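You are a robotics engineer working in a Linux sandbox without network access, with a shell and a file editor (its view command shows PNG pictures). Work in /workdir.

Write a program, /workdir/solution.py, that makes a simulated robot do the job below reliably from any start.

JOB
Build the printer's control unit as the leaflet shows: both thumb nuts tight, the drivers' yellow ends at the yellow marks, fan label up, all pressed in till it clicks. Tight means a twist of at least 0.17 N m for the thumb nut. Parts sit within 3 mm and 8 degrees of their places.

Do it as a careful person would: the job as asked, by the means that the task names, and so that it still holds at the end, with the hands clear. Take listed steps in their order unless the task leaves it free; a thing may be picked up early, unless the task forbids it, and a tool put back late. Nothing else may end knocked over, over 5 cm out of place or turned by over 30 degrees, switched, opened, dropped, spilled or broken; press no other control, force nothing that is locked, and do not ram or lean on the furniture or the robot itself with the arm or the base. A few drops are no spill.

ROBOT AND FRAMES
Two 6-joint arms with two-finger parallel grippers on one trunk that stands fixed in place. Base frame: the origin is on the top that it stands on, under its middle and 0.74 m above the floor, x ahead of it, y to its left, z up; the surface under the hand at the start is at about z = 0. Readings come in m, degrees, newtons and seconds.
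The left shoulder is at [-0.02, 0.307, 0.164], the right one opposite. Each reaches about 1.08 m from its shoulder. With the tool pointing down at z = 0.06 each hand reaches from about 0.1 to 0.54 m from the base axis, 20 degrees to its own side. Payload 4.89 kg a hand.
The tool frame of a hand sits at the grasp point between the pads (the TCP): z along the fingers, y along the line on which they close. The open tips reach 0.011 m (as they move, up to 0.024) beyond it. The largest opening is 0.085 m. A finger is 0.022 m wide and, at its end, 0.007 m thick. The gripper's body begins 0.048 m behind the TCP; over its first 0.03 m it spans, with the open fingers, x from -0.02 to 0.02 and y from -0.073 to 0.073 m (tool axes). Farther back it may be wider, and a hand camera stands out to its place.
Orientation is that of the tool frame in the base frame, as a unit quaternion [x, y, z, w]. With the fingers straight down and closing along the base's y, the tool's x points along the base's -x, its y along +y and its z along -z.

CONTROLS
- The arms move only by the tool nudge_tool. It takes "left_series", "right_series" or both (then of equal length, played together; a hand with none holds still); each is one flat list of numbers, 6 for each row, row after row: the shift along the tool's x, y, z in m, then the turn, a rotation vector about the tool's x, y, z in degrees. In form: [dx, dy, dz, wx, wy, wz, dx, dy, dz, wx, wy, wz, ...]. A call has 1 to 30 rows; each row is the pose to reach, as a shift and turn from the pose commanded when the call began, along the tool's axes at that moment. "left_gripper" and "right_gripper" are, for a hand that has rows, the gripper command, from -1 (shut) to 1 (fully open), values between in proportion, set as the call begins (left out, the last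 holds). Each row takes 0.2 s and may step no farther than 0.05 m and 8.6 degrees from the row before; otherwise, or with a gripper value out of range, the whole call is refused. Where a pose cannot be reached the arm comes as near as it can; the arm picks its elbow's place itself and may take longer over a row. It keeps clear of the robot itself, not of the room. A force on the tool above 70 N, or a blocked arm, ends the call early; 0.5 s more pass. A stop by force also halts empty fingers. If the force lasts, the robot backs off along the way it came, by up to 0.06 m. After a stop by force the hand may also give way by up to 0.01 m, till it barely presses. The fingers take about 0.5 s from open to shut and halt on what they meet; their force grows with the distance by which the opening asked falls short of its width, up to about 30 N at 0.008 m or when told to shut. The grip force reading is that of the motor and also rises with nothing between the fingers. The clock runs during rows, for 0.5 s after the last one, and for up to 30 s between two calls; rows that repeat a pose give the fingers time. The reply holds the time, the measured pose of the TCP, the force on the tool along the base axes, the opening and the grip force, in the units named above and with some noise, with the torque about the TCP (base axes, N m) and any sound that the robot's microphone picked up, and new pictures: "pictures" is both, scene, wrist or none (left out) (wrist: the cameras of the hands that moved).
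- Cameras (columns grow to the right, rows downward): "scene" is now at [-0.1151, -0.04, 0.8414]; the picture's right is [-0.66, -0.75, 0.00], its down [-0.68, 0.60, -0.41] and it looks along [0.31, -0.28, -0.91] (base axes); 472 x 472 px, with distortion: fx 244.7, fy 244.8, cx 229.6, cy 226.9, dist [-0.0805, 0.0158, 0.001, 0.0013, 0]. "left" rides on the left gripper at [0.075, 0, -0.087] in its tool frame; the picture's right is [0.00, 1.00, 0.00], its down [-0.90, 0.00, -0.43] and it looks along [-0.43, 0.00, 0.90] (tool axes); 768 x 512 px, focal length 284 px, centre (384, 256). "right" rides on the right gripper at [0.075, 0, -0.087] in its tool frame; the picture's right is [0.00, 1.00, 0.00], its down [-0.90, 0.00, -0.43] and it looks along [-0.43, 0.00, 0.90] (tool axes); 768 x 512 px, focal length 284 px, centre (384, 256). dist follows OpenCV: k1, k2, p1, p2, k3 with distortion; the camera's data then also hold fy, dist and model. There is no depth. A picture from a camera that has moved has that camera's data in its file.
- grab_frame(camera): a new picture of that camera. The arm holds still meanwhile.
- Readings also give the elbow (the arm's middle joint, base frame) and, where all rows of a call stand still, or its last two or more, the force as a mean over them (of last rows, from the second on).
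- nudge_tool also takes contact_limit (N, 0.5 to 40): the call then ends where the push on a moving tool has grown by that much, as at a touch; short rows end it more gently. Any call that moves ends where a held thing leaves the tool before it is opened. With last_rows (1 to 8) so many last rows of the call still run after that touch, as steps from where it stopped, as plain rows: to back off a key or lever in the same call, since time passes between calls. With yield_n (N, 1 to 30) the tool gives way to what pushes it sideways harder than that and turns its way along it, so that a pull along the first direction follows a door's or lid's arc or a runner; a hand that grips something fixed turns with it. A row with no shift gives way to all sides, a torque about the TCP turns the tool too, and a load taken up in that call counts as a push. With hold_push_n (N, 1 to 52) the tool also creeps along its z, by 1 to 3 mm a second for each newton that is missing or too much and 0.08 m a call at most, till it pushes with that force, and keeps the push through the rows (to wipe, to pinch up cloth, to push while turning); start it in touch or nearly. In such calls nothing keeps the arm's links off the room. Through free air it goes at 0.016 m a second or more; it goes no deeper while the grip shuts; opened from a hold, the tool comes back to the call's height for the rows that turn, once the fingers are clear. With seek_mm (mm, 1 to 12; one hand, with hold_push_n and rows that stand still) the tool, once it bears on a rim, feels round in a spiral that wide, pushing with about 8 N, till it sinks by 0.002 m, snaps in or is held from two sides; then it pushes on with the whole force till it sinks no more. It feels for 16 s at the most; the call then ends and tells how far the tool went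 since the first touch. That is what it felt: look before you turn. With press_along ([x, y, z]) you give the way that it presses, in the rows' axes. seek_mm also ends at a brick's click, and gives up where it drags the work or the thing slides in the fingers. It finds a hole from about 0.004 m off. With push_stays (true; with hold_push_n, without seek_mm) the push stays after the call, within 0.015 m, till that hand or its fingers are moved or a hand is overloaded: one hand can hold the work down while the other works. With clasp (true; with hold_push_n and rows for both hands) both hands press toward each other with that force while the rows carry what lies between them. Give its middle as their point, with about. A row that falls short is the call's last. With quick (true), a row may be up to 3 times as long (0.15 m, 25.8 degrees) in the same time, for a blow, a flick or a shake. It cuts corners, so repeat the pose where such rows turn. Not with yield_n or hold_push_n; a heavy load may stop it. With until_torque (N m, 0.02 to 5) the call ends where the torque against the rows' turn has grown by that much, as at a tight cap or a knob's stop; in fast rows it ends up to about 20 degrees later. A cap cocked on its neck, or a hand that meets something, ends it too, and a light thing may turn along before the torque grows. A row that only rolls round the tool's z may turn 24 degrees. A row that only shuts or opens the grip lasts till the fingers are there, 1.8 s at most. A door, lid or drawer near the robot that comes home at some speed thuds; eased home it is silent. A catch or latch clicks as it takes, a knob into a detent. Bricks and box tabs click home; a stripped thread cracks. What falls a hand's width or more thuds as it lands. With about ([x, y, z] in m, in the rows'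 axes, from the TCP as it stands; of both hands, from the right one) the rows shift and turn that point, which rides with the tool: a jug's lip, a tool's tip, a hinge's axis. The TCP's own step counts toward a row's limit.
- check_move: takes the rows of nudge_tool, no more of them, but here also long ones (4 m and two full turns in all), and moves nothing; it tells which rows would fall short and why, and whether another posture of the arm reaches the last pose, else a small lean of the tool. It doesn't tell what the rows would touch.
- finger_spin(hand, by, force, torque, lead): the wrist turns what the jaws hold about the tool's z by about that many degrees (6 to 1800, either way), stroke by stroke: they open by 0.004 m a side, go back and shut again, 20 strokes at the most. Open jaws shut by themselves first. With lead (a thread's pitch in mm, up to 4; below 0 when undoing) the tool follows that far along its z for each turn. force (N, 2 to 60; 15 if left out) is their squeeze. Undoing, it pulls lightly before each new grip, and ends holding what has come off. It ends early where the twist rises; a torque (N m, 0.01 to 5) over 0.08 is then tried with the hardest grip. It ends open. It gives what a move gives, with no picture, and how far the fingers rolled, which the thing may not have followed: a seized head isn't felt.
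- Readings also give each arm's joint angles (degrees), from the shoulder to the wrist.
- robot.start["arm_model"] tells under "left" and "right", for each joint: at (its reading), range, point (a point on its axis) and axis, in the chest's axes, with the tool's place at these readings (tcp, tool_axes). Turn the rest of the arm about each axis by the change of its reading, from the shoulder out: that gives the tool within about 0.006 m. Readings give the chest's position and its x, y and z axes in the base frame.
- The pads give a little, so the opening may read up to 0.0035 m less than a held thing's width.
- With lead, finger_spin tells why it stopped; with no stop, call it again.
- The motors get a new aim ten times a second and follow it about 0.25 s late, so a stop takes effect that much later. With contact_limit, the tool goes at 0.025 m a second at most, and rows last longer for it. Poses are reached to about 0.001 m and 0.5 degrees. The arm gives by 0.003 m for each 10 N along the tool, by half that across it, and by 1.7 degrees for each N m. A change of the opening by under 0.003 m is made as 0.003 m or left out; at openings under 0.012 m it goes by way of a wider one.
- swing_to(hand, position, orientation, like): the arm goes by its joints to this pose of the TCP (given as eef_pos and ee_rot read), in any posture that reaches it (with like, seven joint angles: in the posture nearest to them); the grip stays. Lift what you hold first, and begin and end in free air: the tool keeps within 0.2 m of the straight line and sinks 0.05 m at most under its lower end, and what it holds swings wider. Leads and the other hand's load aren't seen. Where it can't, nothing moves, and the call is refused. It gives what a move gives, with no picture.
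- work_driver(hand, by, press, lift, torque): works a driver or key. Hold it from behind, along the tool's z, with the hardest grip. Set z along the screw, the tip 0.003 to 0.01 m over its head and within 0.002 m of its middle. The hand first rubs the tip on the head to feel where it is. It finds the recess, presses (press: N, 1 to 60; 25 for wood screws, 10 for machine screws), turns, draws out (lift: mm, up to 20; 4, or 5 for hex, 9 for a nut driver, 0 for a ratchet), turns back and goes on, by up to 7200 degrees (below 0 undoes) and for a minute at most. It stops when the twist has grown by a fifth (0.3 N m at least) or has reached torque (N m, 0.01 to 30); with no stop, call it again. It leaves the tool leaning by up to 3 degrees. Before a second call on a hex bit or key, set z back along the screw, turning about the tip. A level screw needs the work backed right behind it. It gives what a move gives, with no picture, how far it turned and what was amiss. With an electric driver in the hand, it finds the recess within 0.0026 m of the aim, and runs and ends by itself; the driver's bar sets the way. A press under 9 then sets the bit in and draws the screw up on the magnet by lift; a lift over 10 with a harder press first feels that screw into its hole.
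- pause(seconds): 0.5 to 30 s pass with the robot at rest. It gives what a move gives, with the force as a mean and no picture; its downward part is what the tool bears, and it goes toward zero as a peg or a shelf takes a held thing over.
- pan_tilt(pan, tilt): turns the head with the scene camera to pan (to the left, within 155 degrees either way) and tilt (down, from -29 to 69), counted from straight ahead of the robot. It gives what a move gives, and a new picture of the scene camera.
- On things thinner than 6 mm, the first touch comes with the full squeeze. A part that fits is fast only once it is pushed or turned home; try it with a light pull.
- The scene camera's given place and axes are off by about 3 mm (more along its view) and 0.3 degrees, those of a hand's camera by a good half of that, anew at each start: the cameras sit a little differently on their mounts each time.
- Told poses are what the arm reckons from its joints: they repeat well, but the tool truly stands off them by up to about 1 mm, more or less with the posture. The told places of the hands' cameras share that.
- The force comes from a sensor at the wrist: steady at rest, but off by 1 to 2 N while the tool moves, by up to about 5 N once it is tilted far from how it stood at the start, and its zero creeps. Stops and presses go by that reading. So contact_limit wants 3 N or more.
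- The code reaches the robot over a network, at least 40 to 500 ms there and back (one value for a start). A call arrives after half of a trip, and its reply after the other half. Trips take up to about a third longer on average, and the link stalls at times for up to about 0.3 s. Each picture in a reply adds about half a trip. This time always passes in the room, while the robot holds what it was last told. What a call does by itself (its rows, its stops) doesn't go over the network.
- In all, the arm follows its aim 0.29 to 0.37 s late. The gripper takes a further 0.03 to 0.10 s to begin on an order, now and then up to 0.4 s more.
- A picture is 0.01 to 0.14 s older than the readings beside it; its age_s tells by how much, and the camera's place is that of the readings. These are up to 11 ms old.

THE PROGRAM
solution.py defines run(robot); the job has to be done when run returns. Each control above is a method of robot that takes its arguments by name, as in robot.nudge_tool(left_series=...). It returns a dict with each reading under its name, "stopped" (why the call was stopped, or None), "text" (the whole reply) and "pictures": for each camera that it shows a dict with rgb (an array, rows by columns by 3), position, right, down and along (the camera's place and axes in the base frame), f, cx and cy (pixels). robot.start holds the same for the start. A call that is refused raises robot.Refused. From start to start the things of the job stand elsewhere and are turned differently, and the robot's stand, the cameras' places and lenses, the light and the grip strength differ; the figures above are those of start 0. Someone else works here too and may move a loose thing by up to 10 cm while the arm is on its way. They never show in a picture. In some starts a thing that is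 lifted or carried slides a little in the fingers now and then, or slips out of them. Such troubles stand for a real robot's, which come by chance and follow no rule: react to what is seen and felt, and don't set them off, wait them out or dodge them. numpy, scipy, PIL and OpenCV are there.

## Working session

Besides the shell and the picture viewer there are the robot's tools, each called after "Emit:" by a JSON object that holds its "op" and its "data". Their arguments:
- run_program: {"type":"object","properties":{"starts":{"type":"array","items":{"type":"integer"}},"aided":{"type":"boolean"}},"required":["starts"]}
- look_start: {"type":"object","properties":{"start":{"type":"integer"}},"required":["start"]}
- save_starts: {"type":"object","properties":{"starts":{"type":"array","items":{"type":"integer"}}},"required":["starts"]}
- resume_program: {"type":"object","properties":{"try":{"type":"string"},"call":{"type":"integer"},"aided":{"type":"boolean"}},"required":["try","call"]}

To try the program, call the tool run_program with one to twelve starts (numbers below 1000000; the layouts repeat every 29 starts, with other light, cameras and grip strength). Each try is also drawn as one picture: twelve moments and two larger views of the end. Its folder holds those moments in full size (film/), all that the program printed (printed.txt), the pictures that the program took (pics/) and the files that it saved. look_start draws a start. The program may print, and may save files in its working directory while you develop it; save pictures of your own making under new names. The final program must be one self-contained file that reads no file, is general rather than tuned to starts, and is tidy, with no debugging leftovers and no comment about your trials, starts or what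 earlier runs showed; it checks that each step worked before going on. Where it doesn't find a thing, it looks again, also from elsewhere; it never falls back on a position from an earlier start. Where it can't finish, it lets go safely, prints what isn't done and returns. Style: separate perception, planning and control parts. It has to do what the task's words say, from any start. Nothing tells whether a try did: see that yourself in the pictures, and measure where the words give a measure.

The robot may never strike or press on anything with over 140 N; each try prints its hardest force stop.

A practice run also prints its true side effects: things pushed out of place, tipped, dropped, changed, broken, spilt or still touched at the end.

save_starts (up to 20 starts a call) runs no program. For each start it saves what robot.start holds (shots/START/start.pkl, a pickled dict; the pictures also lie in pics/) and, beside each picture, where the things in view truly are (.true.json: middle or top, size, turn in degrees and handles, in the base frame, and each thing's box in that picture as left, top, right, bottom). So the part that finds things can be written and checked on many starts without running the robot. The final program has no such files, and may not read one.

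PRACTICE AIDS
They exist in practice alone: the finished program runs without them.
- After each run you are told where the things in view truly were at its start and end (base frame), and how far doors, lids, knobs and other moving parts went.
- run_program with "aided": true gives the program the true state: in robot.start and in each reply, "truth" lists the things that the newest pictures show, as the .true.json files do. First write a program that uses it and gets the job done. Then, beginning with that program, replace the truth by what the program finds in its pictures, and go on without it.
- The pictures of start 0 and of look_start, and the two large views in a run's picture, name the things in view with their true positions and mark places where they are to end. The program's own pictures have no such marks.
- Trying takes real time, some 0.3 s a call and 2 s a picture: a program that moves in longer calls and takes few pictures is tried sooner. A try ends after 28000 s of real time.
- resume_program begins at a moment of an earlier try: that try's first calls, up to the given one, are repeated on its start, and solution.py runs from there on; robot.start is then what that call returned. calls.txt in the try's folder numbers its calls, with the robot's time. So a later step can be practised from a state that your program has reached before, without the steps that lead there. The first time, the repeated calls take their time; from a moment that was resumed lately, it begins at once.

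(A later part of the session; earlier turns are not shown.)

```bash
cd /workdir; cat src/50_planning.py
```

```text
# =============================================================================
# Planning: free space, grasps, transfers and routes
# =============================================================================

class Terrain:
    """How high the things on the table stand, as maps that are grown by various radii."""
    FINE, STEP, LINK_BALL = MAP_CELL / 4, 0.1 * MM, ((6, 60), (10, 55), (13, 45), (15, 30))

    def __init__(self, clutter, things):
        clutter = np.uint16(clutter / self.STEP)
        drawn, tops = np.zeros(np.multiply(clutter.shape, 4), np.uint16), []
        for thing in things:
            for piece in thing.kind.shape.pieces:
                corners = apply(thing.frame, [(x, y, z) for z in (piece.z0, piece.z1) for x, y in piece.outline])
                tops.append((corners[:, 2].max() / self.STEP, (corners[:, :2] - MAP_LOW) / self.FINE - 0.5))
        for top, cells in sorted(tops, key=lambda entry: entry[0]):
            cv2.fillConvexPoly(drawn, cv2.convexHull(np.int32(cells[:, ::-1] * 16)), float(top), shift=4)
        fine = np.maximum(drawn, cv2.resize(clutter, drawn.shape[::-1], interpolation=cv2.INTER_NEAREST))
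        self.coarse = cv2.dilate(fine, np.ones((4, 4)), anchor=(0, 0))[::4, ::4].copy()
        self.maps = {'fingers': (cv2.dilate(fine, disc(1)), self.FINE), 'body': (cv2.dilate(fine, disc(4)), self.FINE),
                     'parts': (cv2.dilate(self.coarse, disc(4)), MAP_CELL),
                     'travel': (np.maximum(cv2.dilate(self.coarse, disc(5)), 40 * MM / self.STEP), MAP_CELL),
                     'links': (np.max([cv2.dilate(self.coarse, disc(cells)) + lift * MM / self.STEP
                                       for cells, lift in self.LINK_BALL], 0), MAP_CELL)}

    def room(self, points, layer):
        """How far the lowest of these points is above a map."""
        heights, cell = self.maps[layer]
        rows, columns = ((points[:, :2] - MAP_LOW) / cell).astype(int).T
        return float(np.min(points[:, 2] - self.STEP * heights.take(rows * heights.shape[1] + columns, mode='clip')))

    def room_at_work(self, tool, gap):
        fingers, body = (apply(tool, points) for points in gripper_points(round(gap / MM)))
        return min(self.room(fingers, 'fingers') - 0.3 * MM, self.room(body, 'body') - 2.5 * MM)

    def has_room_for(self, points):
        """Whether a part with these points would lie on bare table."""
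        return inside_work_area(points).all() and self.room(points * (1, 1, 0), 'parts') > -1 * MM

    def room_in_travel(self, tool, points):
        return self.room(apply(tool, points), 'travel') - 15 * MM

    def lifted(self, tool, points):
        """The pose, raised if these points of the tool are too low for travel."""
        return shifted(tool, UP * max(-self.room_in_travel(tool, points), 0))

    def room_for_links(self, spheres):
        return self.room(np.vstack(spheres[1:3])[:, :3], 'links')

    def free_spots(self, radius, wishes, arm_bases):
        """For each wished point in turn a place near it with bare table all round; they are spread
        out, and not close to the arms' bases."""
        room = ndimage.distance_transform_edt(self.coarse < 1 * MM / self.STEP) * MAP_CELL
        usable = (room > radius) & inside_work_area(MAP_POINTS, 0.05) & (MAP_POINTS[..., 0] > 0.08)
        for base in arm_bases:
            usable &= np.linalg.norm(MAP_POINTS - base[:2], axis=2) > 0.23
        points, bonus, spots = MAP_POINTS[usable], 4 * np.minimum(room[usable], radius + 0.05), []
        for wish in wishes:
            if len(points):
                spots.append(points[np.argmin(np.linalg.norm(points - wish, axis=1) - bonus)])
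                apart = np.linalg.norm(points - spots[-1], axis=1) > 0.085
                points, bonus = points[apart], bonus[apart]
        return spots


SIDE_WALL = 0.615
CAMERA_POST = np.array([(-0.09, 0, z, 0.085) for z in np.arange(0, 0.9, 0.06)])


def sphere_room(a, b):
    return np.min(np.linalg.norm(a[:, None, :3] - b[:, :3], axis=2) - a[:, 3:] - b[:, 3])


def clear_of_robot(spheres, other_arm):
    """Whether an arm keeps clear of itself, the camera post, the other arm and the side wall."""
    (trunk, _, wrist, hand), arm = spheres, np.vstack(spheres)
    return (np.max(arm[:, 1] + arm[:, 3]) < SIDE_WALL and sphere_room(trunk, np.vstack([wrist, hand])) > 0
            and sphere_room(arm, CAMERA_POST) > 0 and sphere_room(arm, other_arm) > 0)


Grasp = namedtuple('Grasp', 'frame width area rough', defaults=[False])
SIDE_ROOM, RELEASE_ROOM = 4 * MM, 2.5 * MM


def pad_position(kind, handle, approach, floors):
    """Fingertip positions, the best first, at which a pad covers much of a handle, keeps above
    the floors (up, level) and misses the rest of the part; with the area covered."""
    axis, plane = handle.axis, [1 - handle.axis, 2]
    basis = np.array([approach[plane], (-approach[2], approach[plane[0]])])

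    def grid(low, high, steps):
        return np.stack(np.meshgrid(*np.linspace(low, high, steps).T), -1).reshape(-1, 2)

    def covered(points, margin):
        along, across = np.moveaxis(np.float32(points @ basis.T) - np.float32(tips @ basis.T)[:, None], -1, 0)
        along, across = along - margin, np.abs(across) - PAD_WIDTH / 2 - margin
        return (along < 0) & (across < 0) & (along + across < -0.6 * PAD_CORNER)

    low, high = handle.low[plane], handle.high[plane]
    tips = grid(low - 10 * MM, high + 10 * MM, 56)
    for up, level in floors:
        tips = tips[tips @ up[plane] + np.min(pad_outline(0) @ basis @ up[plane]) > level]
    for piece in kind.shape.pieces:
        a, b = np.append(piece.outline.min(0), piece.z0), np.append(piece.outline.max(0), piece.z1)
        if any(a[axis] < end and b[axis] > start for start, end in (
                (handle.low[axis] - 15 * MM, handle.low[axis] - 0.3 * MM),
                (handle.high[axis] + 0.3 * MM, handle.high[axis] + 15 * MM))):
            tips = tips[~covered(grid(a[plane], b[plane], 9), 1 * MM).any(1)]
    if not len(tips):
        return []
    area = covered(grid(low + (high - low) / 24, high - (high - low) / 24, 12), 0).mean(1) * np.prod(high - low)
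    depth, offset = basis @ (tips - (low + high) / 2).T
    ample = min(np.prod(high - low), 3.5e-4)
    order = np.argsort(-1.2 * np.minimum(area / ample, 1) + 8 * depth + 12 * np.abs(offset))
    return [(tips[i], area[i]) for i in order[:150:3] if area[i] > min(30 * MM ** 2, 0.2 * ample)]


def pierces(shape, points):
    """Whether any of the points lies in or next to one of a shape's pieces."""
    low = np.array([(*piece.outline.min(0), piece.z0) for piece in shape.pieces]) - 2 * MM
    high = np.array([(*piece.outline.max(0), piece.z1) for piece in shape.pieces]) + 2 * MM
    near = points[np.all((points > low.min(0)) & (points < high.max(0)), 1)][:, None]
    return bool(np.any(np.all((near > low) & (near < high), 2)))


@functools.cache
def grasps_between(kind, source, target):
    """Grasps that suit a part on two floors, each given as (up in the part's frame, level)."""
    floors = [(np.array(up), level) for up, level in (source, target)]
    found = []
    for handle in kind.handles:
        closing = np.eye(3)[handle.axis]
        first, second = (up for up, _ in floors)
        swing = np.arctan2(np.cross(first, second) @ closing, first @ second)
        if max(abs(first @ closing), abs(second @ closing)) > 0.05 or abs(swing) > 130 * DEG:
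            continue
        tilts = (np.array([0, 20, -20, 35, -35]) * DEG if abs(swing) < 10 * DEG
                 else swing - np.sign(swing) * np.array([28, 35, 42, 49, 56]) * DEG)
        width = handle.high[handle.axis] - handle.low[handle.axis]
        body = gripper_points(round((width + 2 * SIDE_ROOM) / MM))[1]
        for tilt in tilts:
            approach = -turn(handle.axis, tilt) @ first
            positions = pad_position(kind, handle, approach, floors)
            for flip in (1, -1):
                for position, area in positions:
                    tip = (handle.low + handle.high) / 2
                    tip[[1 - handle.axis, 2]] = position
                    frame = pose(tip - approach * fingertip_reach(width), axes_from(approach, flip * closing))
                    points = apply(frame, body)
                    if all(np.min(points @ up) > level + 2 * MM for up, level in floors) and not pierces(kind.shape, points):
                        found.append(Grasp(frame, width, area))
                        break
    if kind is NUT and found and floors[0][0][2] > 0.99:
        found = [grasp._replace(frame=twin @ grasp.frame) for grasp in found for twin in kind.twins[:6]]
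    return found


def rough_grasps(thing, terrain):
    """Pinches from all sides, as deep as the terrain allows, for a part whose handles are out of reach."""
    middle = apply(thing.frame, thing.kind.shape.mass_centre)
    points = apply(thing.frame, edge_points(thing.kind.shape, 2 * MM))
    found = []
    for heading, tilt in itertools.product(np.arange(24) * 15 * DEG, np.array([0, 18, -18, 35, -35]) * DEG):
        tool = hand_pose(middle, heading, tilt)
        across = apply(inverse(tool), points)[:, 1]
        width, reach = np.ptp(across), fingertip_reach(min(np.ptp(across), FULL_GAP))
        if width > FULL_GAP - 2 * SIDE_ROOM:
            continue
        tool = tool @ pose((0, across.min() + width / 2, 5 * MM - reach))
        jaws = [(x, y, reach) for x in (-9 * MM, 0, 9 * MM) for y in np.linspace(-width / 2, width / 2, 12)]
        room = min(terrain.room_at_work(tool, width + 2 * SIDE_ROOM), terrain.room(apply(tool, jaws), 'fingers'))
        tool = shifted(tool, UP * max(1 * MM - room, 0))
        local = apply(inverse(tool), points)
        pinched = local[(np.abs(local[:, 0]) < PAD_WIDTH / 2) & (local[:, 2] < reach)]
        area = cv2.contourArea(cv2.convexHull(np.float32(pinched[:, ::2] / MM))) * MM ** 2 if len(pinched) > 2 else 0
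        if area > 25 * MM ** 2:
            askew = 1 - np.abs(tool[:3, 1] @ thing.frame[:3, :3]).max()
            found.append((3 * askew + 60 * MM ** 2 / area + 0.3 * abs(tilt),
                          Grasp(inverse(thing.frame) @ tool, width, area, True)))
    return [grasp for _, grasp in sorted(found, key=lambda entry: entry[0])]


def table_floor(kind, frame):
    """The floor that the table makes under a part, raised by a little room for the fingers."""
    up = kind.rest_of(frame)[2, :3]
    heights = kind.shape.vertices @ up
    return tuple(np.round(up, 4)), round(heights.min() + min(0.14 * np.ptp(heights), 1.5 * MM), 5)


def lean_of(tool):
    return np.arccos(np.clip(-tool[2, 2], -1, 1))


def backed_off(tool, kind):
    """The pose from which open fingers slide onto a part."""
    return tool @ pose((0, 0, -np.clip(kind.shape.radius, 30 * MM, 75 * MM)))


def lookout(tool, terrain):
    """A pose behind a grasp from which the hand camera looks down on the part."""
    if tool[2, 0] < 0:
        tool = pose(tool[:3, 3], axes_from(-UP, tool[:3, 1]))
    return terrain.lifted(tool @ pose((0, 0, -40 * MM)), hand_points(FULL_GAP))


def allowed_shortfall(kind):
    """How far above its seat a part may be let go, to be pressed home from the top."""
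    return 0 if kind in (BOARD, NUT) else kind.fit.travel - 3.5 * MM


class Transfer(namedtuple('Transfer', 'arm grasp target final cost')):
    @property
    def key(self):
        return self.arm.name, self.grasp.frame.round(2).tobytes(), self.final


class TransferPlanner:
    """Finds the next pick and place that brings a part nearer to one of some seats. A part that can't
    go there at once is set down in between: turned, stood up, or where the other arm reaches it."""
    HEADINGS = np.arange(12) * 30 * DEG

    def __init__(self, arms, scene, thing, seats):
        self.arms, self.thing, self.kind, self.seats = arms, thing, thing.kind, seats
        self.terrain, self.whole_terrain = scene.terrain(without=thing), scene.terrain()
        self.outline, self.known = edge_points(self.kind.shape, 12 * MM), {}
        radius = min(self.kind.shape.radius, 55 * MM) + 15 * MM
        on_the_way, between_arms = (2 * thing.centre[:2] + seats[0][:2, 3]) / 3, (0.33, 0)
        self.spots = self.terrain.free_spots(radius, [on_the_way, on_the_way, between_arms] * 5, scene.arm_bases)

    def room(self, arm, tool, gap):
        """The room under an arm that works at this pose; -inf where it can't get there from above."""
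        key = arm.name, tool.round(5).tobytes(), gap
            self.known[key] = -np.inf
            low, high = (arm.chain.solve(shifted(tool, UP * lift), 6 * DEG) for lift in (0, 70 * MM))
            if low is not None and high is not None and np.abs(high - low).max() < 45 * DEG:
                room, spheres = self.terrain.room_at_work(tool, gap), arm.chain.spheres(low)
                if (room > -self.kind.fit.travel and self.terrain.room_for_links(spheres) > 0
                        and all(clear_of_robot(s, arm.other.parked) for s in (spheres, arm.chain.spheres(high)))):
                    self.known[key] = room

    def picks(self, source, floor):
        for grasp in grasps_between(self.kind, table_floor(self.kind, source), floor):
            for arm in self.arms:
                if self.room(arm, source @ grasp.frame, grasp.width + 2 * SIDE_ROOM) >= 0:
                    yield arm, grasp

    def strain(self, grasp, *places):
        """A cost for small contact areas and for leaning."""
        return 25 * MM ** 2 / grasp.area + 0.4 * max(lean_of(place @ grasp.frame) for place in places)

    def into_seat(self, source):
        """Transfers into a seat, best with the camera looking down on it. Only fuses can't stand first."""
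        fit, found = self.kind.fit, []
        levels = (fit.floor, fit.top - 6.8 * MM) if source[2, 2] > 0.99 else (fit.floor, 2 * MM) * (self.kind in FUSES)
        picks = [pick for level in levels for pick in self.picks(source, ((0, 0, 1), level))]
        for (arm, grasp), seat, twin in itertools.product(picks, self.seats, self.kind.twins):
            tool = seat @ twin @ grasp.frame
            if tool[2, 0] < -0.4 or (self.kind is NUT and lean_of(tool) > 2 * DEG):
                continue
            short = max(0, *(-self.room(arm, tool, grasp.width + 2 * room) for room in (0, RELEASE_ROOM)))
            if short <= allowed_shortfall(self.kind):
                cost = (self.strain(grasp, source, seat) + lean_of(tool) + 4 * max(-tool[2, 0], 0)
                        + 0.3 * (short > 0) + 50 * short)
                found.append(Transfer(arm, grasp, seat @ twin, True, cost))
        return sorted(found, key=lambda transfer: transfer.cost)

    def fits(self, arm, grasp, target):
        return (self.room(arm, target @ grasp.frame, grasp.width + 2 * SIDE_ROOM) >= 0
                and self.terrain.has_room_for(apply(target, self.outline)))

    def via_table(self, source, spots, stops):
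        """Transfers to the table from which the seat takes at most `stops` more set-downs."""
        rests = {table_floor(self.kind, rest @ twin): rest @ twin
                 for rest in self.kind.firm_rests for twin in self.kind.twins[::-1]
                 if stops or rest[2, 2] > 0.99 or self.kind in FUSES}
        options = [(self.strain(grasp, source, rest), arm, grasp, rest)
                   for floor, rest in rests.items() for arm, grasp in self.picks(source, floor)]
        for spot in spots:
            found = []
            for (strain, arm, grasp, rest), heading in itertools.product(options, self.HEADINGS):
                target = flat_pose(*spot, 0, heading) @ rest
                if self.fits(arm, grasp, target):
                    cost = strain + self.cost_to_go(target, stops) + 0.1 * angle_between(source, target)
                    found.append(Transfer(arm, grasp, target, False, cost))
            yield from sorted((t for t in found if np.isfinite(t.cost)), key=lambda transfer: transfer.cost)[:8]

    def cost_to_go(self, source, stops):
        key = source.round(4).tobytes(), stops
            nearby = sorted(self.spots, key=lambda spot: np.linalg.norm(spot - source[:2, 3]))[:1]
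            onward = self.via_table(source, nearby, stops - 1) if stops else iter(self.into_seat(source))
            self.known[key] = getattr(next(onward, None), 'cost', np.inf)

    def open_places(self, arm, grasp, pitch=0):
        """Places where a hand can put the part down as it lies now, or pitched by some degrees."""
        rotation = (self.thing.frame @ grasp.frame)[:3, :3] @ turn(1, pitch * DEG) @ grasp.frame[:3, :3].T
        lying = shifted(grounded(self.kind.shape, rotation), UP * MM)
        places = (flat_pose(*spot, 0, heading) @ lying
                  for spot in self.spots for heading in sorted(wrap(self.HEADINGS), key=abs))
        return (place for place in places if self.fits(arm, grasp, place))

    def into_the_open(self, source):
        """Transfers that only get a part out of a tight place, or tip it out of an awkward pose."""
        for pitch, grasp, arm in itertools.product((0, 60, -60), rough_grasps(self.thing, self.terrain), self.arms):
            if self.room(arm, source @ grasp.frame, grasp.width + 2 * SIDE_ROOM) >= 0:
                useful = (place for place in self.open_places(arm, grasp, pitch)
                          if any(np.isfinite(self.cost_to_go(self.kind.settled(place), stops)) for stops in (0, 1)))
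                for place in itertools.islice(useful, 0, 7, 3):
                    yield Transfer(arm, grasp, place, False, 0)

    def presses(self):
        """(arm, tool) with which the fingertips bear on top of the seated part."""
        fit, seat = self.kind.fit, self.seats[0]
        top = seat[:3, 3] + UP * fit.top
        for tilt, arm, heading in itertools.product((0, 12, -12, 25, -25, 35), self.arms, range(0, 360, 90)):
            tool = hand_pose(top, yaw_of(seat) + heading * DEG, tilt * DEG)
            pad = apply(tool, [(x, 0, z) for z, x in pad_outline(fingertip_reach(fit.spread))])
            tool = shifted(tool, top - pad[pad[:, 2] < pad[:, 2].min() + 0.1 * MM].mean(0))
            if self.room(arm, tool, fit.spread) >= -1.5 * MM:
                yield arm, tool

    def is_passable(self, transfer):
        """Whether the arm has a way for each leg of a transfer."""
        arm, grasp, terrain = transfer.arm, transfer.grasp, self.whole_terrain
        pick, place = self.thing.frame @ grasp.frame, transfer.target @ grasp.frame
        view, empty = lookout(pick, terrain), hand_points(FULL_GAP)
        legs = ((backed_off(place, self.kind), arm.park_pose, empty), (arm.aim, view, empty),
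                (view, backed_off(pick, self.kind), hand_points(grasp.width + 2 * SIDE_ROOM)),
                (pick, place, hand_points(grasp.width, apply(inverse(grasp.frame), self.outline))))
        return all(plan_route(arm.chain, start, goal, terrain, points, arm.other.parked) for start, goal, points in legs)

    def next_transfer(self, shunned=()):
        """The transfer that needs the fewest set-downs, other than those with these keys; or None."""
        source = self.thing.frame
        transfers = itertools.chain(self.into_seat(source), self.via_table(source, self.spots, 0),
                                    self.via_table(source, self.spots[:8], 1), self.into_the_open(source))
        return next((option for option in transfers if option.key not in shunned and self.is_passable(option)), None)


def upper_envelope(values):
    """The lowest concave sequence that is nowhere under the values."""
    out = np.array(values, float)
    for i, j in itertools.combinations(range(len(out)), 2):
        out[i:j + 1] = np.maximum(out[i:j + 1], np.linspace(values[i], values[j], j - i + 1))
    return out


def plan_route(chain, start, goal, terrain, points, other_arm):
    """Tool poses from over the start to over the goal, straight or round the arm's base, and
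    lifted where they have to be; or None. The points stand for the hand and what it holds."""
    def sweep(first, last, straight):
        count = int(np.max(np.abs(last - first) * (3, 3, 3, 2, 2, 1)) / (9 * DEG)) + 2
        tools = [chain.tool(q) for q in np.linspace(first, last, count)]
        line = np.linspace(tools[0][:3, 3], tools[-1][:3, 3], count)
        return [pose(position, tool[:3, :3]) for position, tool in zip(line, tools)] if straight else tools

    def lift_for(tool):
        q = chain.solve(tool)
        links = terrain.room_for_links(chain.spheres(q)) - 10 * MM if q is not None else 0
        return max(-terrain.room_in_travel(tool, points), -links, 0)

    def lifted(tools):
        lifts = upper_envelope([lift_for(tool) for tool in tools])
        tools = [shifted(tool, UP * lift) for tool, lift in zip(tools, lifts)]
        joints = [chain.solve(tool) for tool in tools]
        if any(q is None for q in joints) or np.abs(np.diff(joints, axis=0)).max() > 30 * DEG:
            return None
        return tools if all(clear_of_robot(chain.spheres(q), other_arm) for q in joints[1:-1]) else None

    first, last = (chain.solve(shifted(tool, UP * lift_for(tool))) for tool in (start, goal))
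    if first is None or last is None:
        return None
    middle = (first + last) / 2
    detours = [np.array([heading, lift * DEG, elbow * DEG, (lift + elbow) * DEG, 90 * DEG, middle[5]])
               for lift, elbow in ((-5, 115), (-15, 110), (5, 95), (-5, 85)) for heading in (middle[0], 0)]
    routes = itertools.chain(
        (sweep(first, last, straight) for straight in (True, False)),
        (sweep(first, detour, straight) + sweep(detour, last, straight)[1:]
         for detour in detours for straight in (True, False)))
    return next(filter(None, map(lifted, routes)), None)


def hand_points(gap, load=None):
    points = np.vstack(gripper_points(round(gap / MM)))[::3]
    return points if load is None else np.vstack([points, load])


def hand_pose(position, heading, tilt=0.0):
    """The fingers pointing down; at heading 0 the camera is on the robot's side."""
    return pose(position, turn(2, heading) @ np.diag([-1.0, 1, -1]) @ turn(1, tilt))


SURVEY_VIEWS = [(name, hand_pose((x, y, 0.3), heading * DEG, tilt * DEG)) for name, x, y, heading, tilt in (
    ('left', 0.5, 0.0, 0, 0), ('left', 0.2, 0.0, 0, 0), ('left', 0.3, 0.1, -90, 20), ('left', 0.5, 0.2, 45, 20),
    ('right', 0.4, -0.2, 45, 20), ('right', 0.4, -0.5, -45, 20), ('right', 0.4, -0.7, -45, 20),
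    ('right', 0.5, -0.8, 45, 20), ('right', 0.3, -0.9, -90, 20))]


def views_of(point, reach, arms, terrain, avoid=None):
    """(arm, tool) from which a camera sees a point from about this far above, the handiest first.
    With `avoid`, the camera keeps away from that position."""
    options = []
    for arm, heading, tilt, slant in itertools.product(arms, np.arange(12) * 30 * DEG, (0, 25, -25), (12, 28)):
        tool = hand_pose((0, 0, 0), heading, tilt * DEG)
        ray = tool[:3, :3] @ turn(1, -slant * DEG)[:, 2]
        tool = shifted(tool, point - reach * ray - apply(tool, arm.camera.mount[:3, 3]))
        q = arm.chain.solve(tool, 8 * DEG)
        if q is not None and (avoid is None or np.linalg.norm(point - reach * ray - avoid) > 0.4 * reach):
            lift = max(-terrain.room_in_travel(tool, hand_points(FULL_GAP)), 0)
            cost = 2 * np.arccos(-ray[2]) + 0.01 * abs(tilt) + 25 * lift + 0.3 * np.abs(q - arm.joints).max()
            options.append((cost + 0.5 * (not arm.other.is_parked()), arm, shifted(tool, UP * lift)))
    for _, arm, tool in sorted(options, key=lambda option: option[0]):
        q = arm.chain.solve(tool, 8 * DEG)
        if q is not None and terrain.room_for_links(arm.chain.spheres(q)) > 0:
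            if clear_of_robot(arm.chain.spheres(q), arm.other.parked):
                yield arm, tool
```

```bash
cd /workdir; cat src/40_scene.py dev/x9.py dev/guard.py dev/build.sh
```

```text
class Thing:
    """Something at a known pose; a raised thing lies on another, not on the table."""

    def __init__(self, kind, frame, raised=False):
        self.kind, self.frame, self.raised = kind, frame, raised

    @property
    def centre(self):
        return apply(self.frame, self.kind.shape.centre)

    def seat(self, offset):
        """A level place on the thing."""
        seat = self.frame @ offset
        return flat_pose(*seat[:3, 3], yaw_of(seat))

    def relocate(self, colourings, reach, trust):
        """Find the thing near where it is thought to be; returns the best sighting, convincing or not."""
        best = sight(self.kind, colourings, self.frame)
        if self.raised:
            best = best._replace(bareness=0.7)
        else:
            other = search(self.kind, colourings, self.centre * (1, 1, 0), reach)
            best = other if other.worth > best.worth + trust else best
        if best.is_convincing:
            self.frame = self.kind.nearest_twin(best.frame, self.frame)
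        return best

    def refit(self, picture, offset):
        """Fit the unit or the stand so that a place on it is where a picture shows it; tells whether it
        is still about where it was. The board's outline is left out, as its shadow looks much like it."""
        def fitted(start):
            frame = start
            for twists, reduction, margin in ((ON_TABLE, 2, 4 * MM), (ON_SUPPORT, 1, 1.5 * MM)):
                view = picture.within(marks, frame, margin) if 'pcb' in marks.materials else picture
                frame, likeness = fit_pose(marks, [view], frame, twists, (reduction,), 5)
            sight_line = (frame @ offset - picture.eye)[:3, 3]
            frame = shifted(frame, -sight_line * frame[2, 3] / sight_line[2])
            return likeness - 50 * max(distance(frame @ offset, start @ offset) - 3 * MM, 0), frame

        marks, level = self.kind.marks, flat_pose(*self.frame[:2, 3], 0, yaw_of(self.frame))
        if np.sum(picture.covered_by(marks, level, 0) & picture.usable) < 1000:
            return True
        fits = [fitted(level)]
        if fits[0][0] < 0.6:
            rough, likeness = fit_pose(self.kind.shape, [picture], level, ON_TABLE, (4, 2), 5)
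            fits += [fitted(rough), (min(likeness, 0.4), rough)]
        quality, frame = max(fits, key=lambda fit: fit[0])
        if quality > 0.38:
            self.frame = frame
        return quality > 0.38


class Scene:
    """What is known of the table: the unit as far as it is built, loose things and clutter."""

    def __init__(self, arm_bases):
        self.arm_bases, self.survey, self.clutter = arm_bases, None, unsurveyed_heights()
        self.unit, self.done, self.loose, self.guesses = None, [], [], {}

    def remap(self, pictures):
        """Start anew from pictures of the whole table; tells whether the chassis is in them."""
        survey, kind = Survey([Colouring(picture) for picture in pictures], self.arm_bases), unit_kind(self.done)
        views = survey.views(kind, self.unit.centre) if self.unit else None
        sightings = itertools.chain([sight(kind, views, self.unit.frame)] if views else [], survey.sightings(kind))
        found = next((sighting for sighting in sightings if sighting.worth > 1.55), None)
        if found is None:
            return False
        self.survey, self.unit, self.loose, self.guesses = survey, Thing(kind, found.frame), [], {}
        self.explain(self.unit)
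        for kind in (BOARD, BRIDGE, STAND):
            found = None if any(step.kind is kind for step in self.done) else next(survey.sightings(kind), None)
            if found and found.worth > 1.9:
                self.add(Thing(kind, found.frame))
        return True

    def suspects(self, kind):
        """Things that may be of a kind and haven't been looked at closely yet."""
        if kind not in self.guesses:
            self.guesses[kind] = self.survey.sightings(kind)
        for guess in self.guesses[kind]:
            yield Thing(kind, guess.frame)
        for stand, holder in itertools.product(self.known(STAND), HOLDERS * (kind in FUSES)):
            yield Thing(kind, stand.seat(holder), raised=True)

    def known(self, kind):
        return [thing for thing in self.loose if thing.kind is kind]

    def add(self, thing):
        self.loose.append(thing)
        self.explain(thing)

    def explain(self, thing):
        self.survey.explain([thing])
        self.clutter = self.survey.heights()

    def learn(self, picture):
        colouring = Colouring(picture)
        self.survey.carve(colouring)
        self.clutter = self.survey.heights()
        return colouring

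    def tick_off(self, step):
        self.done.append(step)
        self.unit.kind = unit_kind(self.done)

    def take_back(self):
        self.done.pop()
        self.unit.kind = unit_kind(self.done)

    def terrain(self, without=None):
        things = self.loose + [self.unit] * (self.unit is not None)
        return Terrain(self.clutter, [thing for thing in things if thing is not without])


def fit_in_hand(kind, picture, tool, expected, up):
    """How a part sits in the tool frame, or None if that can't be seen.

    The picture tells little about its distance from the camera. That follows from the height at which
    it was picked up (`up` is in the tool frame), or else from the way in which it can have slid.
    """
    def fitted(guess, turns, handicap):
        twists = freedoms(tool[:3, :3], (1.5, 0.5, 1.5), (0, turns, 0))
        frame, likeness = fit_pose(kind.marks, [picture], tool @ guess, twists, (2, 1))
        frame = inverse(tool) @ frame
        return likeness - handicap - 0.005 * angle_between(frame, expected) / DEG, likeness, frame

    centre = apply(expected, kind.shape.centre)
    fits = [fitted(expected, 0, 0)]
    if fits[0][1] < 0.7:
        fits += [fitted(shifted(expected, -up * drop * MM), 0, 0.03) for drop in (3, 6, 9)]
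    _, likeness, frame = max(fits, key=lambda fit: fit[0])
    fits += [fitted(twisted(frame, np.array([0, 0, 0, 0, tilt * DEG, 0]), centre), 5, 0.06)
             for tilt in ((0,) if likeness > 0.6 else (0, 14, -14))]
    _, likeness, frame = max(fits, key=lambda fit: fit[0])
    if likeness < 0.4:
        return None
    ray, shift = unit(centre - (inverse(tool) @ picture.eye)[:3, 3]), apply(frame, kind.shape.centre) - centre
    if np.linalg.norm(np.cross(shift, ray)) > 2 * MM or angle_between(frame, expected) > 0.1 * DEG:
        doubt = np.eye(3) + 9 * (np.outer(up, up) + np.outer(tool[2, :3], tool[2, :3]))
    else:
        doubt = np.eye(3) - 0.75 * np.outer(up, up)
    noise = 0.04 * np.eye(3) + np.outer(ray, ray) * (40 * MM / kind.shape.radius) ** 2
    return shifted(frame, doubt @ np.linalg.solve(doubt + noise, shift) - shift)
_run=run
SEEN=set()
@wrap_method(Task,'secure')
def _(old,self):
    if self.is_fast and self.kind not in SEEN and self.kind not in (BOARD,NUT,DRIVER):
        SEEN.add(self.kind); arm,tool=self.cell.bear_on(self.step); arm.clicked=False
        if tool is not None: arm.press([36])
        arm.line(shifted(arm.aim,UP*0.02))
    return old(self)
Task.ATTEMPTS=4
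ALL=list(LEAFLET)
def run(robot):
    global LEAFLET
    cv2.setNumThreads(1)
    LEAFLET=[s for i,s in enumerate(ALL) if i not in (1,2,4,6)]
    try: _run(guard(robot,900,2000))
    except SystemError: print('guard')
    except Exception: log(traceback.format_exc()); print(traceback.format_exc()[-300:])


import time, pickle, sys, traceback
class Guard:
    def __init__(s,r,calls,wall):
        s.r=r; s.left=calls; s.t0=time.time(); s.wall=wall; s.start=r.start; s.Refused=r.Refused; s.n=0; s.truth=r.start.get('truth'); s.clock=0
        s.f=open('calls.log','w')
    def __getattr__(s,n):
        def f(**k):
            s.left-=1; s.n+=1
            if s.left<0 or time.time()-s.t0>s.wall or mem()>330: raise SystemError('guard')
            t=time.time(); o=getattr(s.r,n)(**k); s.clock=o.get('clock',s.clock)
            if o.get('truth'): s.truth=o['truth']
            kk={a:(f'{len(b)//6} rows '+str(np.round(b[-6:],4).tolist()) if a.endswith('series') else b) for a,b in k.items()}
            s.f.write(f'#{s.n} {n} {kk} wall {time.time()-t:.1f} total {time.time()-s.t0:.0f}\n'+'\n'.join('    '+l for l in o['text'].split('\n') if 'joint' not in l and 'elbow' not in l and 'chest' not in l and 'head pan' not in l)+'\n'); s.f.flush()
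            return o
        return f
LOG=open('log.txt','w')
def log(*a):
    print(*a,file=LOG); LOG.flush()
np.set_printoptions(precision=4,suppress=True,linewidth=170)
def pack(p): return ((p.rgb*255+.5).astype(np.uint8),p.eye,p.focal,p.centre,p.usable)
#!/bin/bash
# usage: build.sh [dev script]
cd /workdir
if [ -z "$1" ]; then cat src/*.py > solution.py; else cat src/*.py dev/guard.py dev/dbg.py "$1" > solution.py; fi
python -c "import ast;ast.parse(open('/workdir/solution.py').read())"; wc -l solution.py
```

```bash
cd /workdir; cat src/20_models.py
```

```text
# =============================================================================
# The kit: shapes (mm, origin under the middle), handles and places
# =============================================================================

def placed(pieces, frame):
    """The pieces shifted and turned about z by a frame."""
    return [Piece(piece.material, piece.outline @ frame[:2, :2].T + frame[:2, 3],
                  piece.z0 + frame[2, 3], piece.z1 + frame[2, 3]) for piece in pieces]


def pin_headers(spacing, count, top):
    pieces = []
    for x in (-spacing / 2, spacing / 2):
        pieces += block('black', x, 0, 2.5, 2.54 * count, 5.9, top)
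        for i in range(count):
            pieces += block('brass', x, (i - (count - 1) / 2) * 2.54, 1, 1, 0, 5.9)
    return pieces


def driver_pieces():
    pieces = (pin_headers(12.7, 8, 8) + block('purple', 0, 0, 15.2, 20.3, 8, 9.6)
              + block('yellow', 0, -7.2, 9.7, 5.3, 9.6, 14.6) + rod('steel', 0, -7.2, 1.3, 14.6, 14.9, 8)
              + block('navy base', 0, 2.5, 12, 12, 9.6, 12))
    for fin in range(5):
        pieces += block('navy', (fin - 2) * 2.72, 2.5, 1, 12, 12, 23.5)
    return pieces


def relay_pieces():
    return pin_headers(14, 4, 8.1) + block('white', 0, 0, 19.6, 15.7, 8.1, 24)


def radio_pieces():
    return (pin_headers(21.1, 8, 8.6) + block('black pcb', 0, 0, 24, 22.2, 8.6, 10.3)
            + block('steel', 0, 0, 16.9, 19.5, 10.3, 19.3) + rod('brass nut', 0, 0, 3, 19.3, 23.4, 6)
            + rod('black antenna', 0, 0, 4.5, 23.4, 37.2))


def terminal_pieces():
    pieces = block('green', 0, 0, 18.6, 12.6, 7, 20.8) + block('green plug', 0, 0, 15.2, 8.5, 0, 7)
    for x in (-4.5, 4.5):
        pieces += rod('black', x, 0, 2, 20.8, 20.9, 8)
        pieces += block('copper', x, -4.6, 4.2, 1.6, 20.8, 21.6) + block('copper', x, 4.6, 4.2, 1.6, 20.8, 21.6)
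    return pieces


def fuse_pieces(colour):
    return (block(colour, 0, 0, 5, 18.8, 6.8, 19)
            + block('steel', 0, -4.7, 0.8, 5.3, 0, 6.8) + block('steel', 0, 4.7, 0.8, 5.3, 0, 6.8))


def nut_pieces():
    return (rod('brass', 0, 0, 11.8, 8.5, 18, 24) + rod('brass collar', 0, 0, 6.1, 0, 8.5)
            + rod('black', 0, 0, 3, -0.05, 18.05))


def fan_pieces():
    pieces = (block('black', 0, 0, 50, 50, 0, 15) + rod('black well', 0, 0, 23.1, 15, 15.05, 24)
              + block('black', 0, 0, 46, 2.6, 15, 15.1) + block('black', 0, 0, 2.6, 46, 15, 15.1)
              + rod('white', 0, 0, 10.4, 15, 15.2, 24))
    for x, y in itertools.product((-20, 20), repeat=2):
        pieces += rod('black hole', x, y, 3, 15, 15.05)
    return pieces


def bridge_pieces():
    pieces = block('orange', 0, 0, 52, 128, 50, 54) + rod('open', 0, 0, 14, 54, 54.05, 16)
    for side in (-1, 1):
        pieces += block('orange', 0, side * 62, 52, 4, 8.3, 50) + block('orange', 0, side * 62, 39, 4, 0, 8.3)
        pieces += block('orange', side * 24.5, 0, 3, 120, 42, 50)
    for x, y in itertools.product((-20, 20), repeat=2):
        pieces += rod('orange peg', x, y, 2.6, 54, 64, 8)
    return pieces


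HOLDER_XS = (-20.1, 20.1)


def stand_pieces():
    pieces = block('steel', 0, 0, 72, 40, 0, 4.3)
    for x in HOLDER_XS:
        pieces += socket('steel holder', x, 0, 8.4, 22.5, 4.3, 12, 2.3) + block('black', x, 0, 2.4, 17, 4.3, 9)
    return pieces


DRIVER_XS, TERMINAL_XS = (-64, -34.5, -5, 24.5, 54), (-46, -17, 12)
STUDS, POSTS = ((-78, -43), (78, 43)), ((-78, 16), (78, -43))
BOARD_TOP, SOCKET_TOP = 2, 10.2
BOARD_ON_CHASSIS = pose(np.array([-50, 0, 13.3]) * MM)


def board_pieces():
    def slots(x, y, spacing, length):
        return sum((socket('black', x + side * spacing / 2, y, 5, length, BOARD_TOP, SOCKET_TOP, 0.9)
                    for side in (-1, 1)), [])

    pieces = block('pcb', 0, 0, 170, 100, 0, BOARD_TOP) + slots(-52, -2, 14, 14.2) + slots(52, -2, 21, 23.2)
    for x, y in STUDS + POSTS:
        pieces += rod('brass', x, y, 5.7, BOARD_TOP, 2.05, 16) + rod('open', x, y, 2.7, BOARD_TOP, 2.1)
    for x in DRIVER_XS:
        pieces += slots(x, 31, 12.7, 23.3) + block('yellow', x, 15.6, 12.3, 5.2, BOARD_TOP, 2.05)
    for x in TERMINAL_XS:
        pieces += socket('green', x, -36, 20, 14, BOARD_TOP, SOCKET_TOP, 1.2)
    for colour, x in (('red', 39), ('blue', 62)):
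        pieces += block(colour, x, -34, 17, 29, BOARD_TOP, 2.05)
        pieces += socket('black', x, -34, 6, 19.7, BOARD_TOP, SOCKET_TOP, 0.9)
    pieces += block('steel', 2.5, -3.1, 34, 16, BOARD_TOP, 5)
    for fin in range(8):
        pieces += block('steel', 2.5 + (fin - 3.5) * 4.6, -3.1, 1.8, 16, 5, 27.7)
    return pieces


def fixture_pieces():
    """The studs, posts, bridge sockets and printed outline, in the frame of the seated board."""
    pieces = []
    for x, y in STUDS + POSTS:
        pieces += rod('brass', x, y, 4.8, -9, 0) + rod('steel', x, y, 2.3, 0, 13 if (x, y) in STUDS else 6, 8)
    for side in (-1, 1):
        pieces += socket('orange', 0, side * 62.5, 47, 10.2, -9, 1, 1.5)
        pieces += block('steel line', 0, side * 49.7, 166, 0.8, -9, -8.95)
        pieces += block('steel line', side * 84.8, 0, 0.8, 96, -9, -8.95)
    return pieces


def chassis_pieces():
    return (block('steel', 0, 0, 304, 144.6, 0, 4) + placed(fixture_pieces(), BOARD_ON_CHASSIS)
            + block('steel supply', 107.2, 7.7, 70.5, 112.2, 4, 40) + block('white', 107.7, -20.5, 60.6, 43.2, 40, 40.05)
            + block('black', 107.5, -53, 58, 10, 4, 17))


def grounded(shape, rotation):
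    """The pose in which a turned shape touches the table, with its centre of mass over the origin."""
    x, y, _ = rotation @ shape.mass_centre
    return pose((-x, -y, -np.min(shape.vertices @ rotation[2])), rotation)


def resting_poses(shape, lying):
    """The ways in which a shape can lie: upright, in the given turns (axis, degrees) and however
    else its outline allows."""
    turns = [(0, 0)] + [(axis, angle * DEG) for axis, angle in lying]
    for axis in (0, 1):
        plane = [1 - axis, 2]
        hull = cv2.convexHull(np.float32(shape.vertices[:, plane] / MM))[:, 0] * MM
        for a, b in zip(hull, np.roll(hull, -1, 0)):
            along, up = unit(b - a), np.zeros(3)
            foot = np.dot(shape.mass_centre[plane] - a, along)
            up[plane] = unit(shape.mass_centre[plane] - a - foot * along)
            if 2 * MM < foot < np.linalg.norm(b - a) - 2 * MM:
                turns.append((axis, np.arctan2(up[1] - up[0], up[2])))
    return [grounded(shape, turn(axis, angle)) for axis, angle in turns]


def stands_firmly(shape, rest):
    """Whether a shape that rests like this would come back from a lean of 12 degrees."""
    points, height = apply(rest, shape.vertices), apply(rest, shape.mass_centre)[2]
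    feet = cv2.convexHull(np.float32(points[points[:, 2] < 2 * MM, :2] / MM))
    return cv2.pointPolygonTest(feet, (0, 0), True) * MM > height * np.tan(12 * DEG)


Handle = namedtuple('Handle', 'axis low high')


def handles(axes, x, y, width, depth, z0, z1):
    """A box (mm) that the fingers may pinch along each of the named axes."""
    low, high = np.array([x - width / 2, y - depth / 2, z0]), np.array([x + width / 2, y + depth / 2, z1])
    return [Handle('xy'.index(axis), low * MM, high * MM) for axis in axes]


Fit = namedtuple('Fit', 'travel catch floor top spread')


def fit(travel, catch, floor, top, spread=0):
    """How a part goes into its place, in mm: how far it sinks in all, under what height it is surely
    in, how high above its foot the fingers stay, and how high and far apart they can press on it."""
    return Fit(*np.multiply((travel, catch, floor, top, spread), MM))


class Kind:
    """A kind of part; it looks the same in `symmetry` turns about its z."""

    def __init__(self, name, colour, pieces, grips=(), symmetry=1, fit=None, lying=(), marks=None):
        self.name, self.colour, self.shape, self.handles, self.fit = name, colour, Shape(pieces), grips, fit
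        self.marks = Shape(marks) if marks else self.shape
        size = self.shape.high - self.shape.low
        self.is_large, self.is_squat = self.shape.radius > 40 * MM, size[2] < 0.8 * min(size[:2])
        self.twins = [flat_pose(0, 0, 0, 2 * np.pi * i / symmetry) for i in range(symmetry)]
        self.rests = []
        for rest in resting_poses(self.shape, lying):
            if all((rest @ twin)[2, :3] @ other[2, :3] < 0.95 for twin in self.twins for other in self.rests):
                self.rests.append(rest)
        if self.is_large and self.is_squat:
            del self.rests[1:]
        self.firm_rests = [rest for rest in self.rests if stands_firmly(self.shape, rest)]

    def rest_of(self, frame):
        """The resting pose that is most like a pose on the table."""
        return max((rest @ twin for rest in self.rests for twin in self.twins),
                   key=lambda rest: round(rest[2, :3] @ frame[2, :3], 3))

    def nearest_twin(self, frame, other):
        return min((frame @ twin for twin in self.twins), key=lambda twin: angle_between(twin, other))

    def settled(self, frame):
        """The pose that a part comes to rest in when it is let go on the table like this."""
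        toppling = Rotation.align_vectors([UP], [frame[:3, :3] @ self.rest_of(frame)[2, :3]])[0].as_matrix()
        return shifted(grounded(self.shape, toppling @ frame[:3, :3]), apply(frame, self.shape.mass_centre) * (1, 1, 0))


BOARD = Kind('board', 'pcb', board_pieces(), handles('yx', 2.5, -3.1, 34, 16, 12, 27.7), 1, fit(13, 3, 13, 27.7))
NUT = Kind('thumb nut', 'brass', nut_pieces(), handles('x', 0, 0, 23.6, 23.6, 8.5, 18), 12, fit(11, 7, 10.3, 18))
DRIVER = Kind('driver', 'navy', driver_pieces(),
              handles('x', 0, 2.5, 12, 12, 9.6, 23.6) + handles('y', 0, 0, 15.2, 20.7, 5.9, 9.6),
              1, fit(5.9, 3.7, 10, 23.6))
RADIO = Kind('radio', 'black', radio_pieces(),
             handles('xy', 0, 0, 16.9, 19.5, 10.3, 19.3) + handles('x', 0, 0, 24, 21, 5.9, 10.3),
             2, fit(5.9, 3.7, 10.6, 19.3, 12), [(0, 100)])
RELAY = Kind('relay', 'white', relay_pieces(), handles('xy', 0, 0, 19.6, 15.7, 8.1, 24), 2, fit(5.9, 3.7, 9, 24))
TERMINAL = Kind('terminal block', 'green', terminal_pieces(), handles('xy', 0, 0, 18.6, 12.6, 7, 20.8),
                2, fit(7, 4.4, 9.5, 21.2))
FUSES = RED_FUSE, BLUE_FUSE = [
    Kind(colour + ' fuse', colour, fuse_pieces(colour), handles('xy', 0, 0, 5, 18.8, 6.8, 19),
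         2, fit(6.8, 4.2, 8, 19)) for colour in ('red', 'blue')]
BRIDGE = Kind('fan bridge', 'orange', bridge_pieces(),
              handles('x', 0, 0, 52, 24, 42, 54) + handles('y', 0, -62, 52, 4, 8.3, 42)
              + handles('y', 0, 62, 52, 4, 8.3, 42), 2, fit(8.3, 4.8, 12, 54, 34))
FAN = Kind('fan', 'black', fan_pieces(), handles('xy', 0, 0, 50, 50, 0, 15), 4, fit(10, 6, 3, 15, 42))
STAND = Kind('fuse stand', 'steel', stand_pieces(), symmetry=2)
HOLDERS = [pose(np.array([x, 0, 5.2]) * MM) for x in HOLDER_XS]


class Step:
    """A part and its seat on the chassis, given in the frame of the seated board (mm)."""

    def __init__(self, kind, x, y, z):
        self.kind, self.seat = kind, BOARD_ON_CHASSIS @ pose(np.array([x, y, z]) * MM)


LEAFLET = ([Step(BOARD, 0, 0, 0)] + [Step(NUT, x, y, BOARD_TOP) for x, y in STUDS]
           + [Step(DRIVER, x, 31, SOCKET_TOP - 5.9) for x in DRIVER_XS]
           + [Step(RADIO, 52, -2, SOCKET_TOP - 5.9), Step(RELAY, -52, -2, SOCKET_TOP - 5.9)]
           + [Step(TERMINAL, x, -36, SOCKET_TOP - 7) for x in TERMINAL_XS]
           + [Step(RED_FUSE, 39, -34, SOCKET_TOP - 6.8), Step(BLUE_FUSE, 62, -34, SOCKET_TOP - 6.8)]
           + [Step(BRIDGE, 0, 0, -7.3), Step(FAN, 0, 0, 46.7)])
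KIT = [step.kind for step in LEAFLET]


def unit_kind(steps):
    """The chassis with the parts of these steps on it."""
    parts = [piece for step in steps for piece in placed(step.kind.shape.pieces, step.seat)
             if step.kind is BOARD or piece.z1 > BOARD_ON_CHASSIS[2, 3] + (SOCKET_TOP + 0.1) * MM]
    marks = [piece for piece in fixture_pieces() if not (parts and piece.material == 'steel line')]
    return Kind('chassis', 'steel', chassis_pieces() + parts, marks=placed(marks, BOARD_ON_CHASSIS) + parts)


# =============================================================================
# The robot: gripper geometry and arm kinematics
# =============================================================================

PAD_WIDTH, PAD_LENGTH, PAD_THICKNESS, PAD_CORNER, FULL_GAP = 22 * MM, 37.5 * MM, 6.5 * MM, 3.5 * MM, 85 * MM
SIDEWAYS = pose(rotation=np.array([[0, 0, 1], [1, 0, 0], [0, 1, 0]]))
FACE_ON = pose(rotation=np.array([[0, 1, 0], [0, 0, 1], [1, 0, 0]]))


def fingertip_reach(gap):
    """How far the fingertips stand beyond the TCP at this opening."""
    return np.sqrt(0.0575 ** 2 - (0.037 - (FULL_GAP - gap) / 2) ** 2) - 0.033


def pad_outline(tip):
    """The face of a pad as (z, x) corners in the tool frame."""
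    half, c = PAD_WIDTH / 2, PAD_CORNER
    side = [(tip - PAD_LENGTH, half), (tip - c, half), (tip - 0.3 * c, half - 0.3 * c), (tip, half - c)]
    return np.array([(z, -x) for z, x in side] + side[::-1])


def pads_shape(gap):
    """Both pads, to be drawn at tool @ FACE_ON."""
    outline, pieces = pad_outline(fingertip_reach(gap)), []
    for side in (-1, 1):
        for material, depths in (('pad', (0, 1.3 * MM)), ('finger', (1.3 * MM, PAD_THICKNESS))):
            pieces.append(Piece(f'{material} {side}', outline, *sorted(side * (gap / 2 + np.array(depths)))))
    return Shape(pieces)


def linkage_shape(gap):
    """The links that carry the pads and, after them, the palm; to be drawn at tool @ SIDEWAYS."""
    inner, tip = gap / 2 / MM, fingertip_reach(gap) / MM
    knuckle = 68 if inner < 30 else 72
    outlines = [(8, [(inner + 6, tip - 5), (inner + 11, tip - 9), (inner + 14, tip - 22), (inner + 14, tip - 40),
                     (inner + 6, tip - 40)]),
                (14, [(inner, tip - 37), (inner + 11, tip - 36), (inner + 27, tip - 43), (inner + 27, tip - 56),
                      (inner, tip - 50)]),
                (14, [(inner + 20, tip - 44), (inner + 33, tip - 47), (knuckle, -68), (knuckle - 2, -96), (42, -96)]),
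                (20, [(inner + 5, tip - 41), (inner + 17, tip - 44), (20, -86), (5, -82), (inner + 2, tip - 50)]),
                (20, [(0, -48), (25, -50), (42, -80), (0, -96)])]
    return Shape([Piece('link', cv2.convexHull(np.float32(outline) * np.float32((side, 1)))[:, 0] * MM,
                        -half * MM, half * MM) for half, outline in outlines for side in (-1, 1)])


def edge_points(shape, spacing):
    """Points along all edges of a shape."""
    points = []
    for piece in shape.pieces:
        rim = np.vstack([np.linspace(a, b, int(np.linalg.norm(b - a) / spacing) + 1, endpoint=False)
                         for a, b in zip(piece.outline, np.roll(piece.outline, -1, 0))])
        for z in np.linspace(piece.z0, piece.z1, int((piece.z1 - piece.z0) / spacing) + 2):
            corners = rim if z in (piece.z0, piece.z1) else piece.outline
            points.append(np.column_stack([corners, np.full(len(corners), z)]))
    return np.vstack(points)


def housing_points():
    """The gripper's housing, the camera on its stalk and the box opposite, in the tool frame."""
    pieces = block('box', -44, 0, 28, 28, -121, -87) + block('stalk', 55, 0, 36, 10, -125, -108)
    for z in range(-105, -280, -25):
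        pieces += rod('housing', 0, 0, 38, z - 12, z, 20)
    camera = apply(pose((0.08, 0, -0.101), turn(1, -25 * DEG)),
                   edge_points(Shape(block('camera', 0, 0, 24, 24, -12, 12)), 9 * MM))
    return np.vstack([edge_points(Shape(pieces), 13 * MM), camera])


@functools.cache
def gripper_points(gap_mm):
    """Points on the fingers, and points on the rest of the gripper, in the tool frame."""
    links = linkage_shape(gap_mm * MM).pieces
    fingers = [apply(FACE_ON, edge_points(pads_shape(gap_mm * MM), 2.5 * MM)),
               apply(SIDEWAYS, edge_points(Shape(links[:2]), 5 * MM))]
    return np.vstack(fingers), np.vstack([apply(SIDEWAYS, edge_points(Shape(links[2:]), 8 * MM)), housing_points()])


class Chain:
    """The kinematics of one arm, with its elbow up and its wrist not flipped."""
    UPPER, FORE, DROP, OFFSET, TOOL = 0.425, 0.392, 0.1, 0.134, 0.242

    def __init__(self, name, start):
        model = start['arm_model'][name]
        self.side = 1 if name == 'right' else -1
        self.shoulder = np.add(start['chest position'], model['point'][0])
        self.limits = np.delete(model['range'], 2, 0) * DEG
        self.flange = np.array([[-1, 0, 0], [0, 0, self.side], [0, self.side, 0]])

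    def _joints_in_plane(self, q):
        """The elbow, the forearm's end and the wrist centre as (outward, sideways, up)."""
        pitch = q[1] + q[2] - q[3]
        elbow = self.UPPER * np.array([np.sin(q[1]), 0, np.cos(q[1])])
        end = elbow + self.FORE * np.array([np.sin(q[1] + q[2]), 0, np.cos(q[1] + q[2])])
        return elbow, end, end + (self.DROP * np.cos(pitch), self.side * self.OFFSET, -self.DROP * np.sin(pitch))

    def tool(self, q):
        plane = turn(2, self.side * q[0])
        rotation = plane @ turn(1, q[1] + q[2] - q[3]) @ turn(0, -self.side * q[4]) @ turn(1, q[5]) @ self.flange
        wrist = self.shoulder + plane @ self._joints_in_plane(q)[2]
        return pose(wrist + self.TOOL * rotation[:, 2], rotation)

    def solve(self, frame, margin=0.0):
        """The joint angles for a pose of the tool, or None."""
        wrist = frame[:3, 3] - self.TOOL * frame[:3, 2] - self.shoulder
        outward_squared = wrist[0] ** 2 + wrist[1] ** 2 - self.OFFSET ** 2
        if outward_squared < 0.07 ** 2:
            return None
        outward = np.sqrt(outward_squared)
        heading = wrap(np.arctan2(wrist[1], wrist[0]) - np.arctan2(self.side * self.OFFSET, outward))
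        local = turn(2, -heading) @ frame[:3, :3]
        bend, pitch = np.arccos(np.clip(self.side * local[1, 2], -1, 1)), np.arctan2(-local[0, 2], -local[2, 2])
        x, z = outward - self.DROP * np.cos(pitch), wrist[2] + self.DROP * np.sin(pitch)
        cosine = (x * x + z * z - self.UPPER ** 2 - self.FORE ** 2) / (2 * self.UPPER * self.FORE)
        if not -0.93 < cosine < 0.95 or not 15 * DEG < bend < 165 * DEG:
            return None
        elbow = np.arccos(cosine)
        lift = np.arctan2(x, z) - np.arctan2(self.FORE * np.sin(elbow), self.UPPER + self.FORE * cosine)
        roll = (turn(1, pitch) @ turn(0, -self.side * bend)).T @ local @ self.flange.T
        q = np.array([self.side * heading, lift, elbow, (lift + elbow - pitch + np.pi / 2) % (2 * np.pi) - np.pi / 2,
                      bend, np.arctan2(roll[0, 2], roll[0, 0])])
        return q if np.all(q > self.limits[:, 0] + margin) and np.all(q < self.limits[:, 1] - margin) else None

    def spheres(self, q):
        """Rows of (x, y, z, radius) round the base and upper arm, the forearm, the wrist and the hand."""
        def row(a, b, count, radius):
            share = np.arange(count)[:, None] / (count - 1)
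            return np.column_stack([a + share * np.subtract(b, a), np.full(count, radius)])

        def moved(frame, *rows):
            rows = np.vstack(rows)
            return np.column_stack([apply(frame, rows[:, :3]), rows[:, 3]])

        elbow, end, wrist = self._joints_in_plane(q)
        plane, aside = pose(self.shoulder, turn(2, self.side * q[0])), np.array([0, self.side * self.OFFSET, 0])
        return (moved(plane, row((0, 0, -0.16), (0, 0, 0), 5, 0.064), row(0.4 * aside, 1.15 * aside, 3, 0.068),
                      row(aside, elbow + aside, 10, 0.068)),
                moved(plane, row(elbow, end, 10, 0.06)),
                moved(plane, row(end, end + aside, 4, 0.058), row(end + aside, wrist, 3, 0.05)),
                moved(self.tool(q), row((0, 0, -0.27), (0, 0, -0.11), 5, 0.045),
                      [(0.08, 0, -0.1, 0.048), (-0.045, 0, -0.1, 0.036)],
                      row((0, -0.062, -0.085), (0, -0.046, 0), 3, 0.034),
                      row((0, 0.062, -0.085), (0, 0.046, 0), 3, 0.034)))
```

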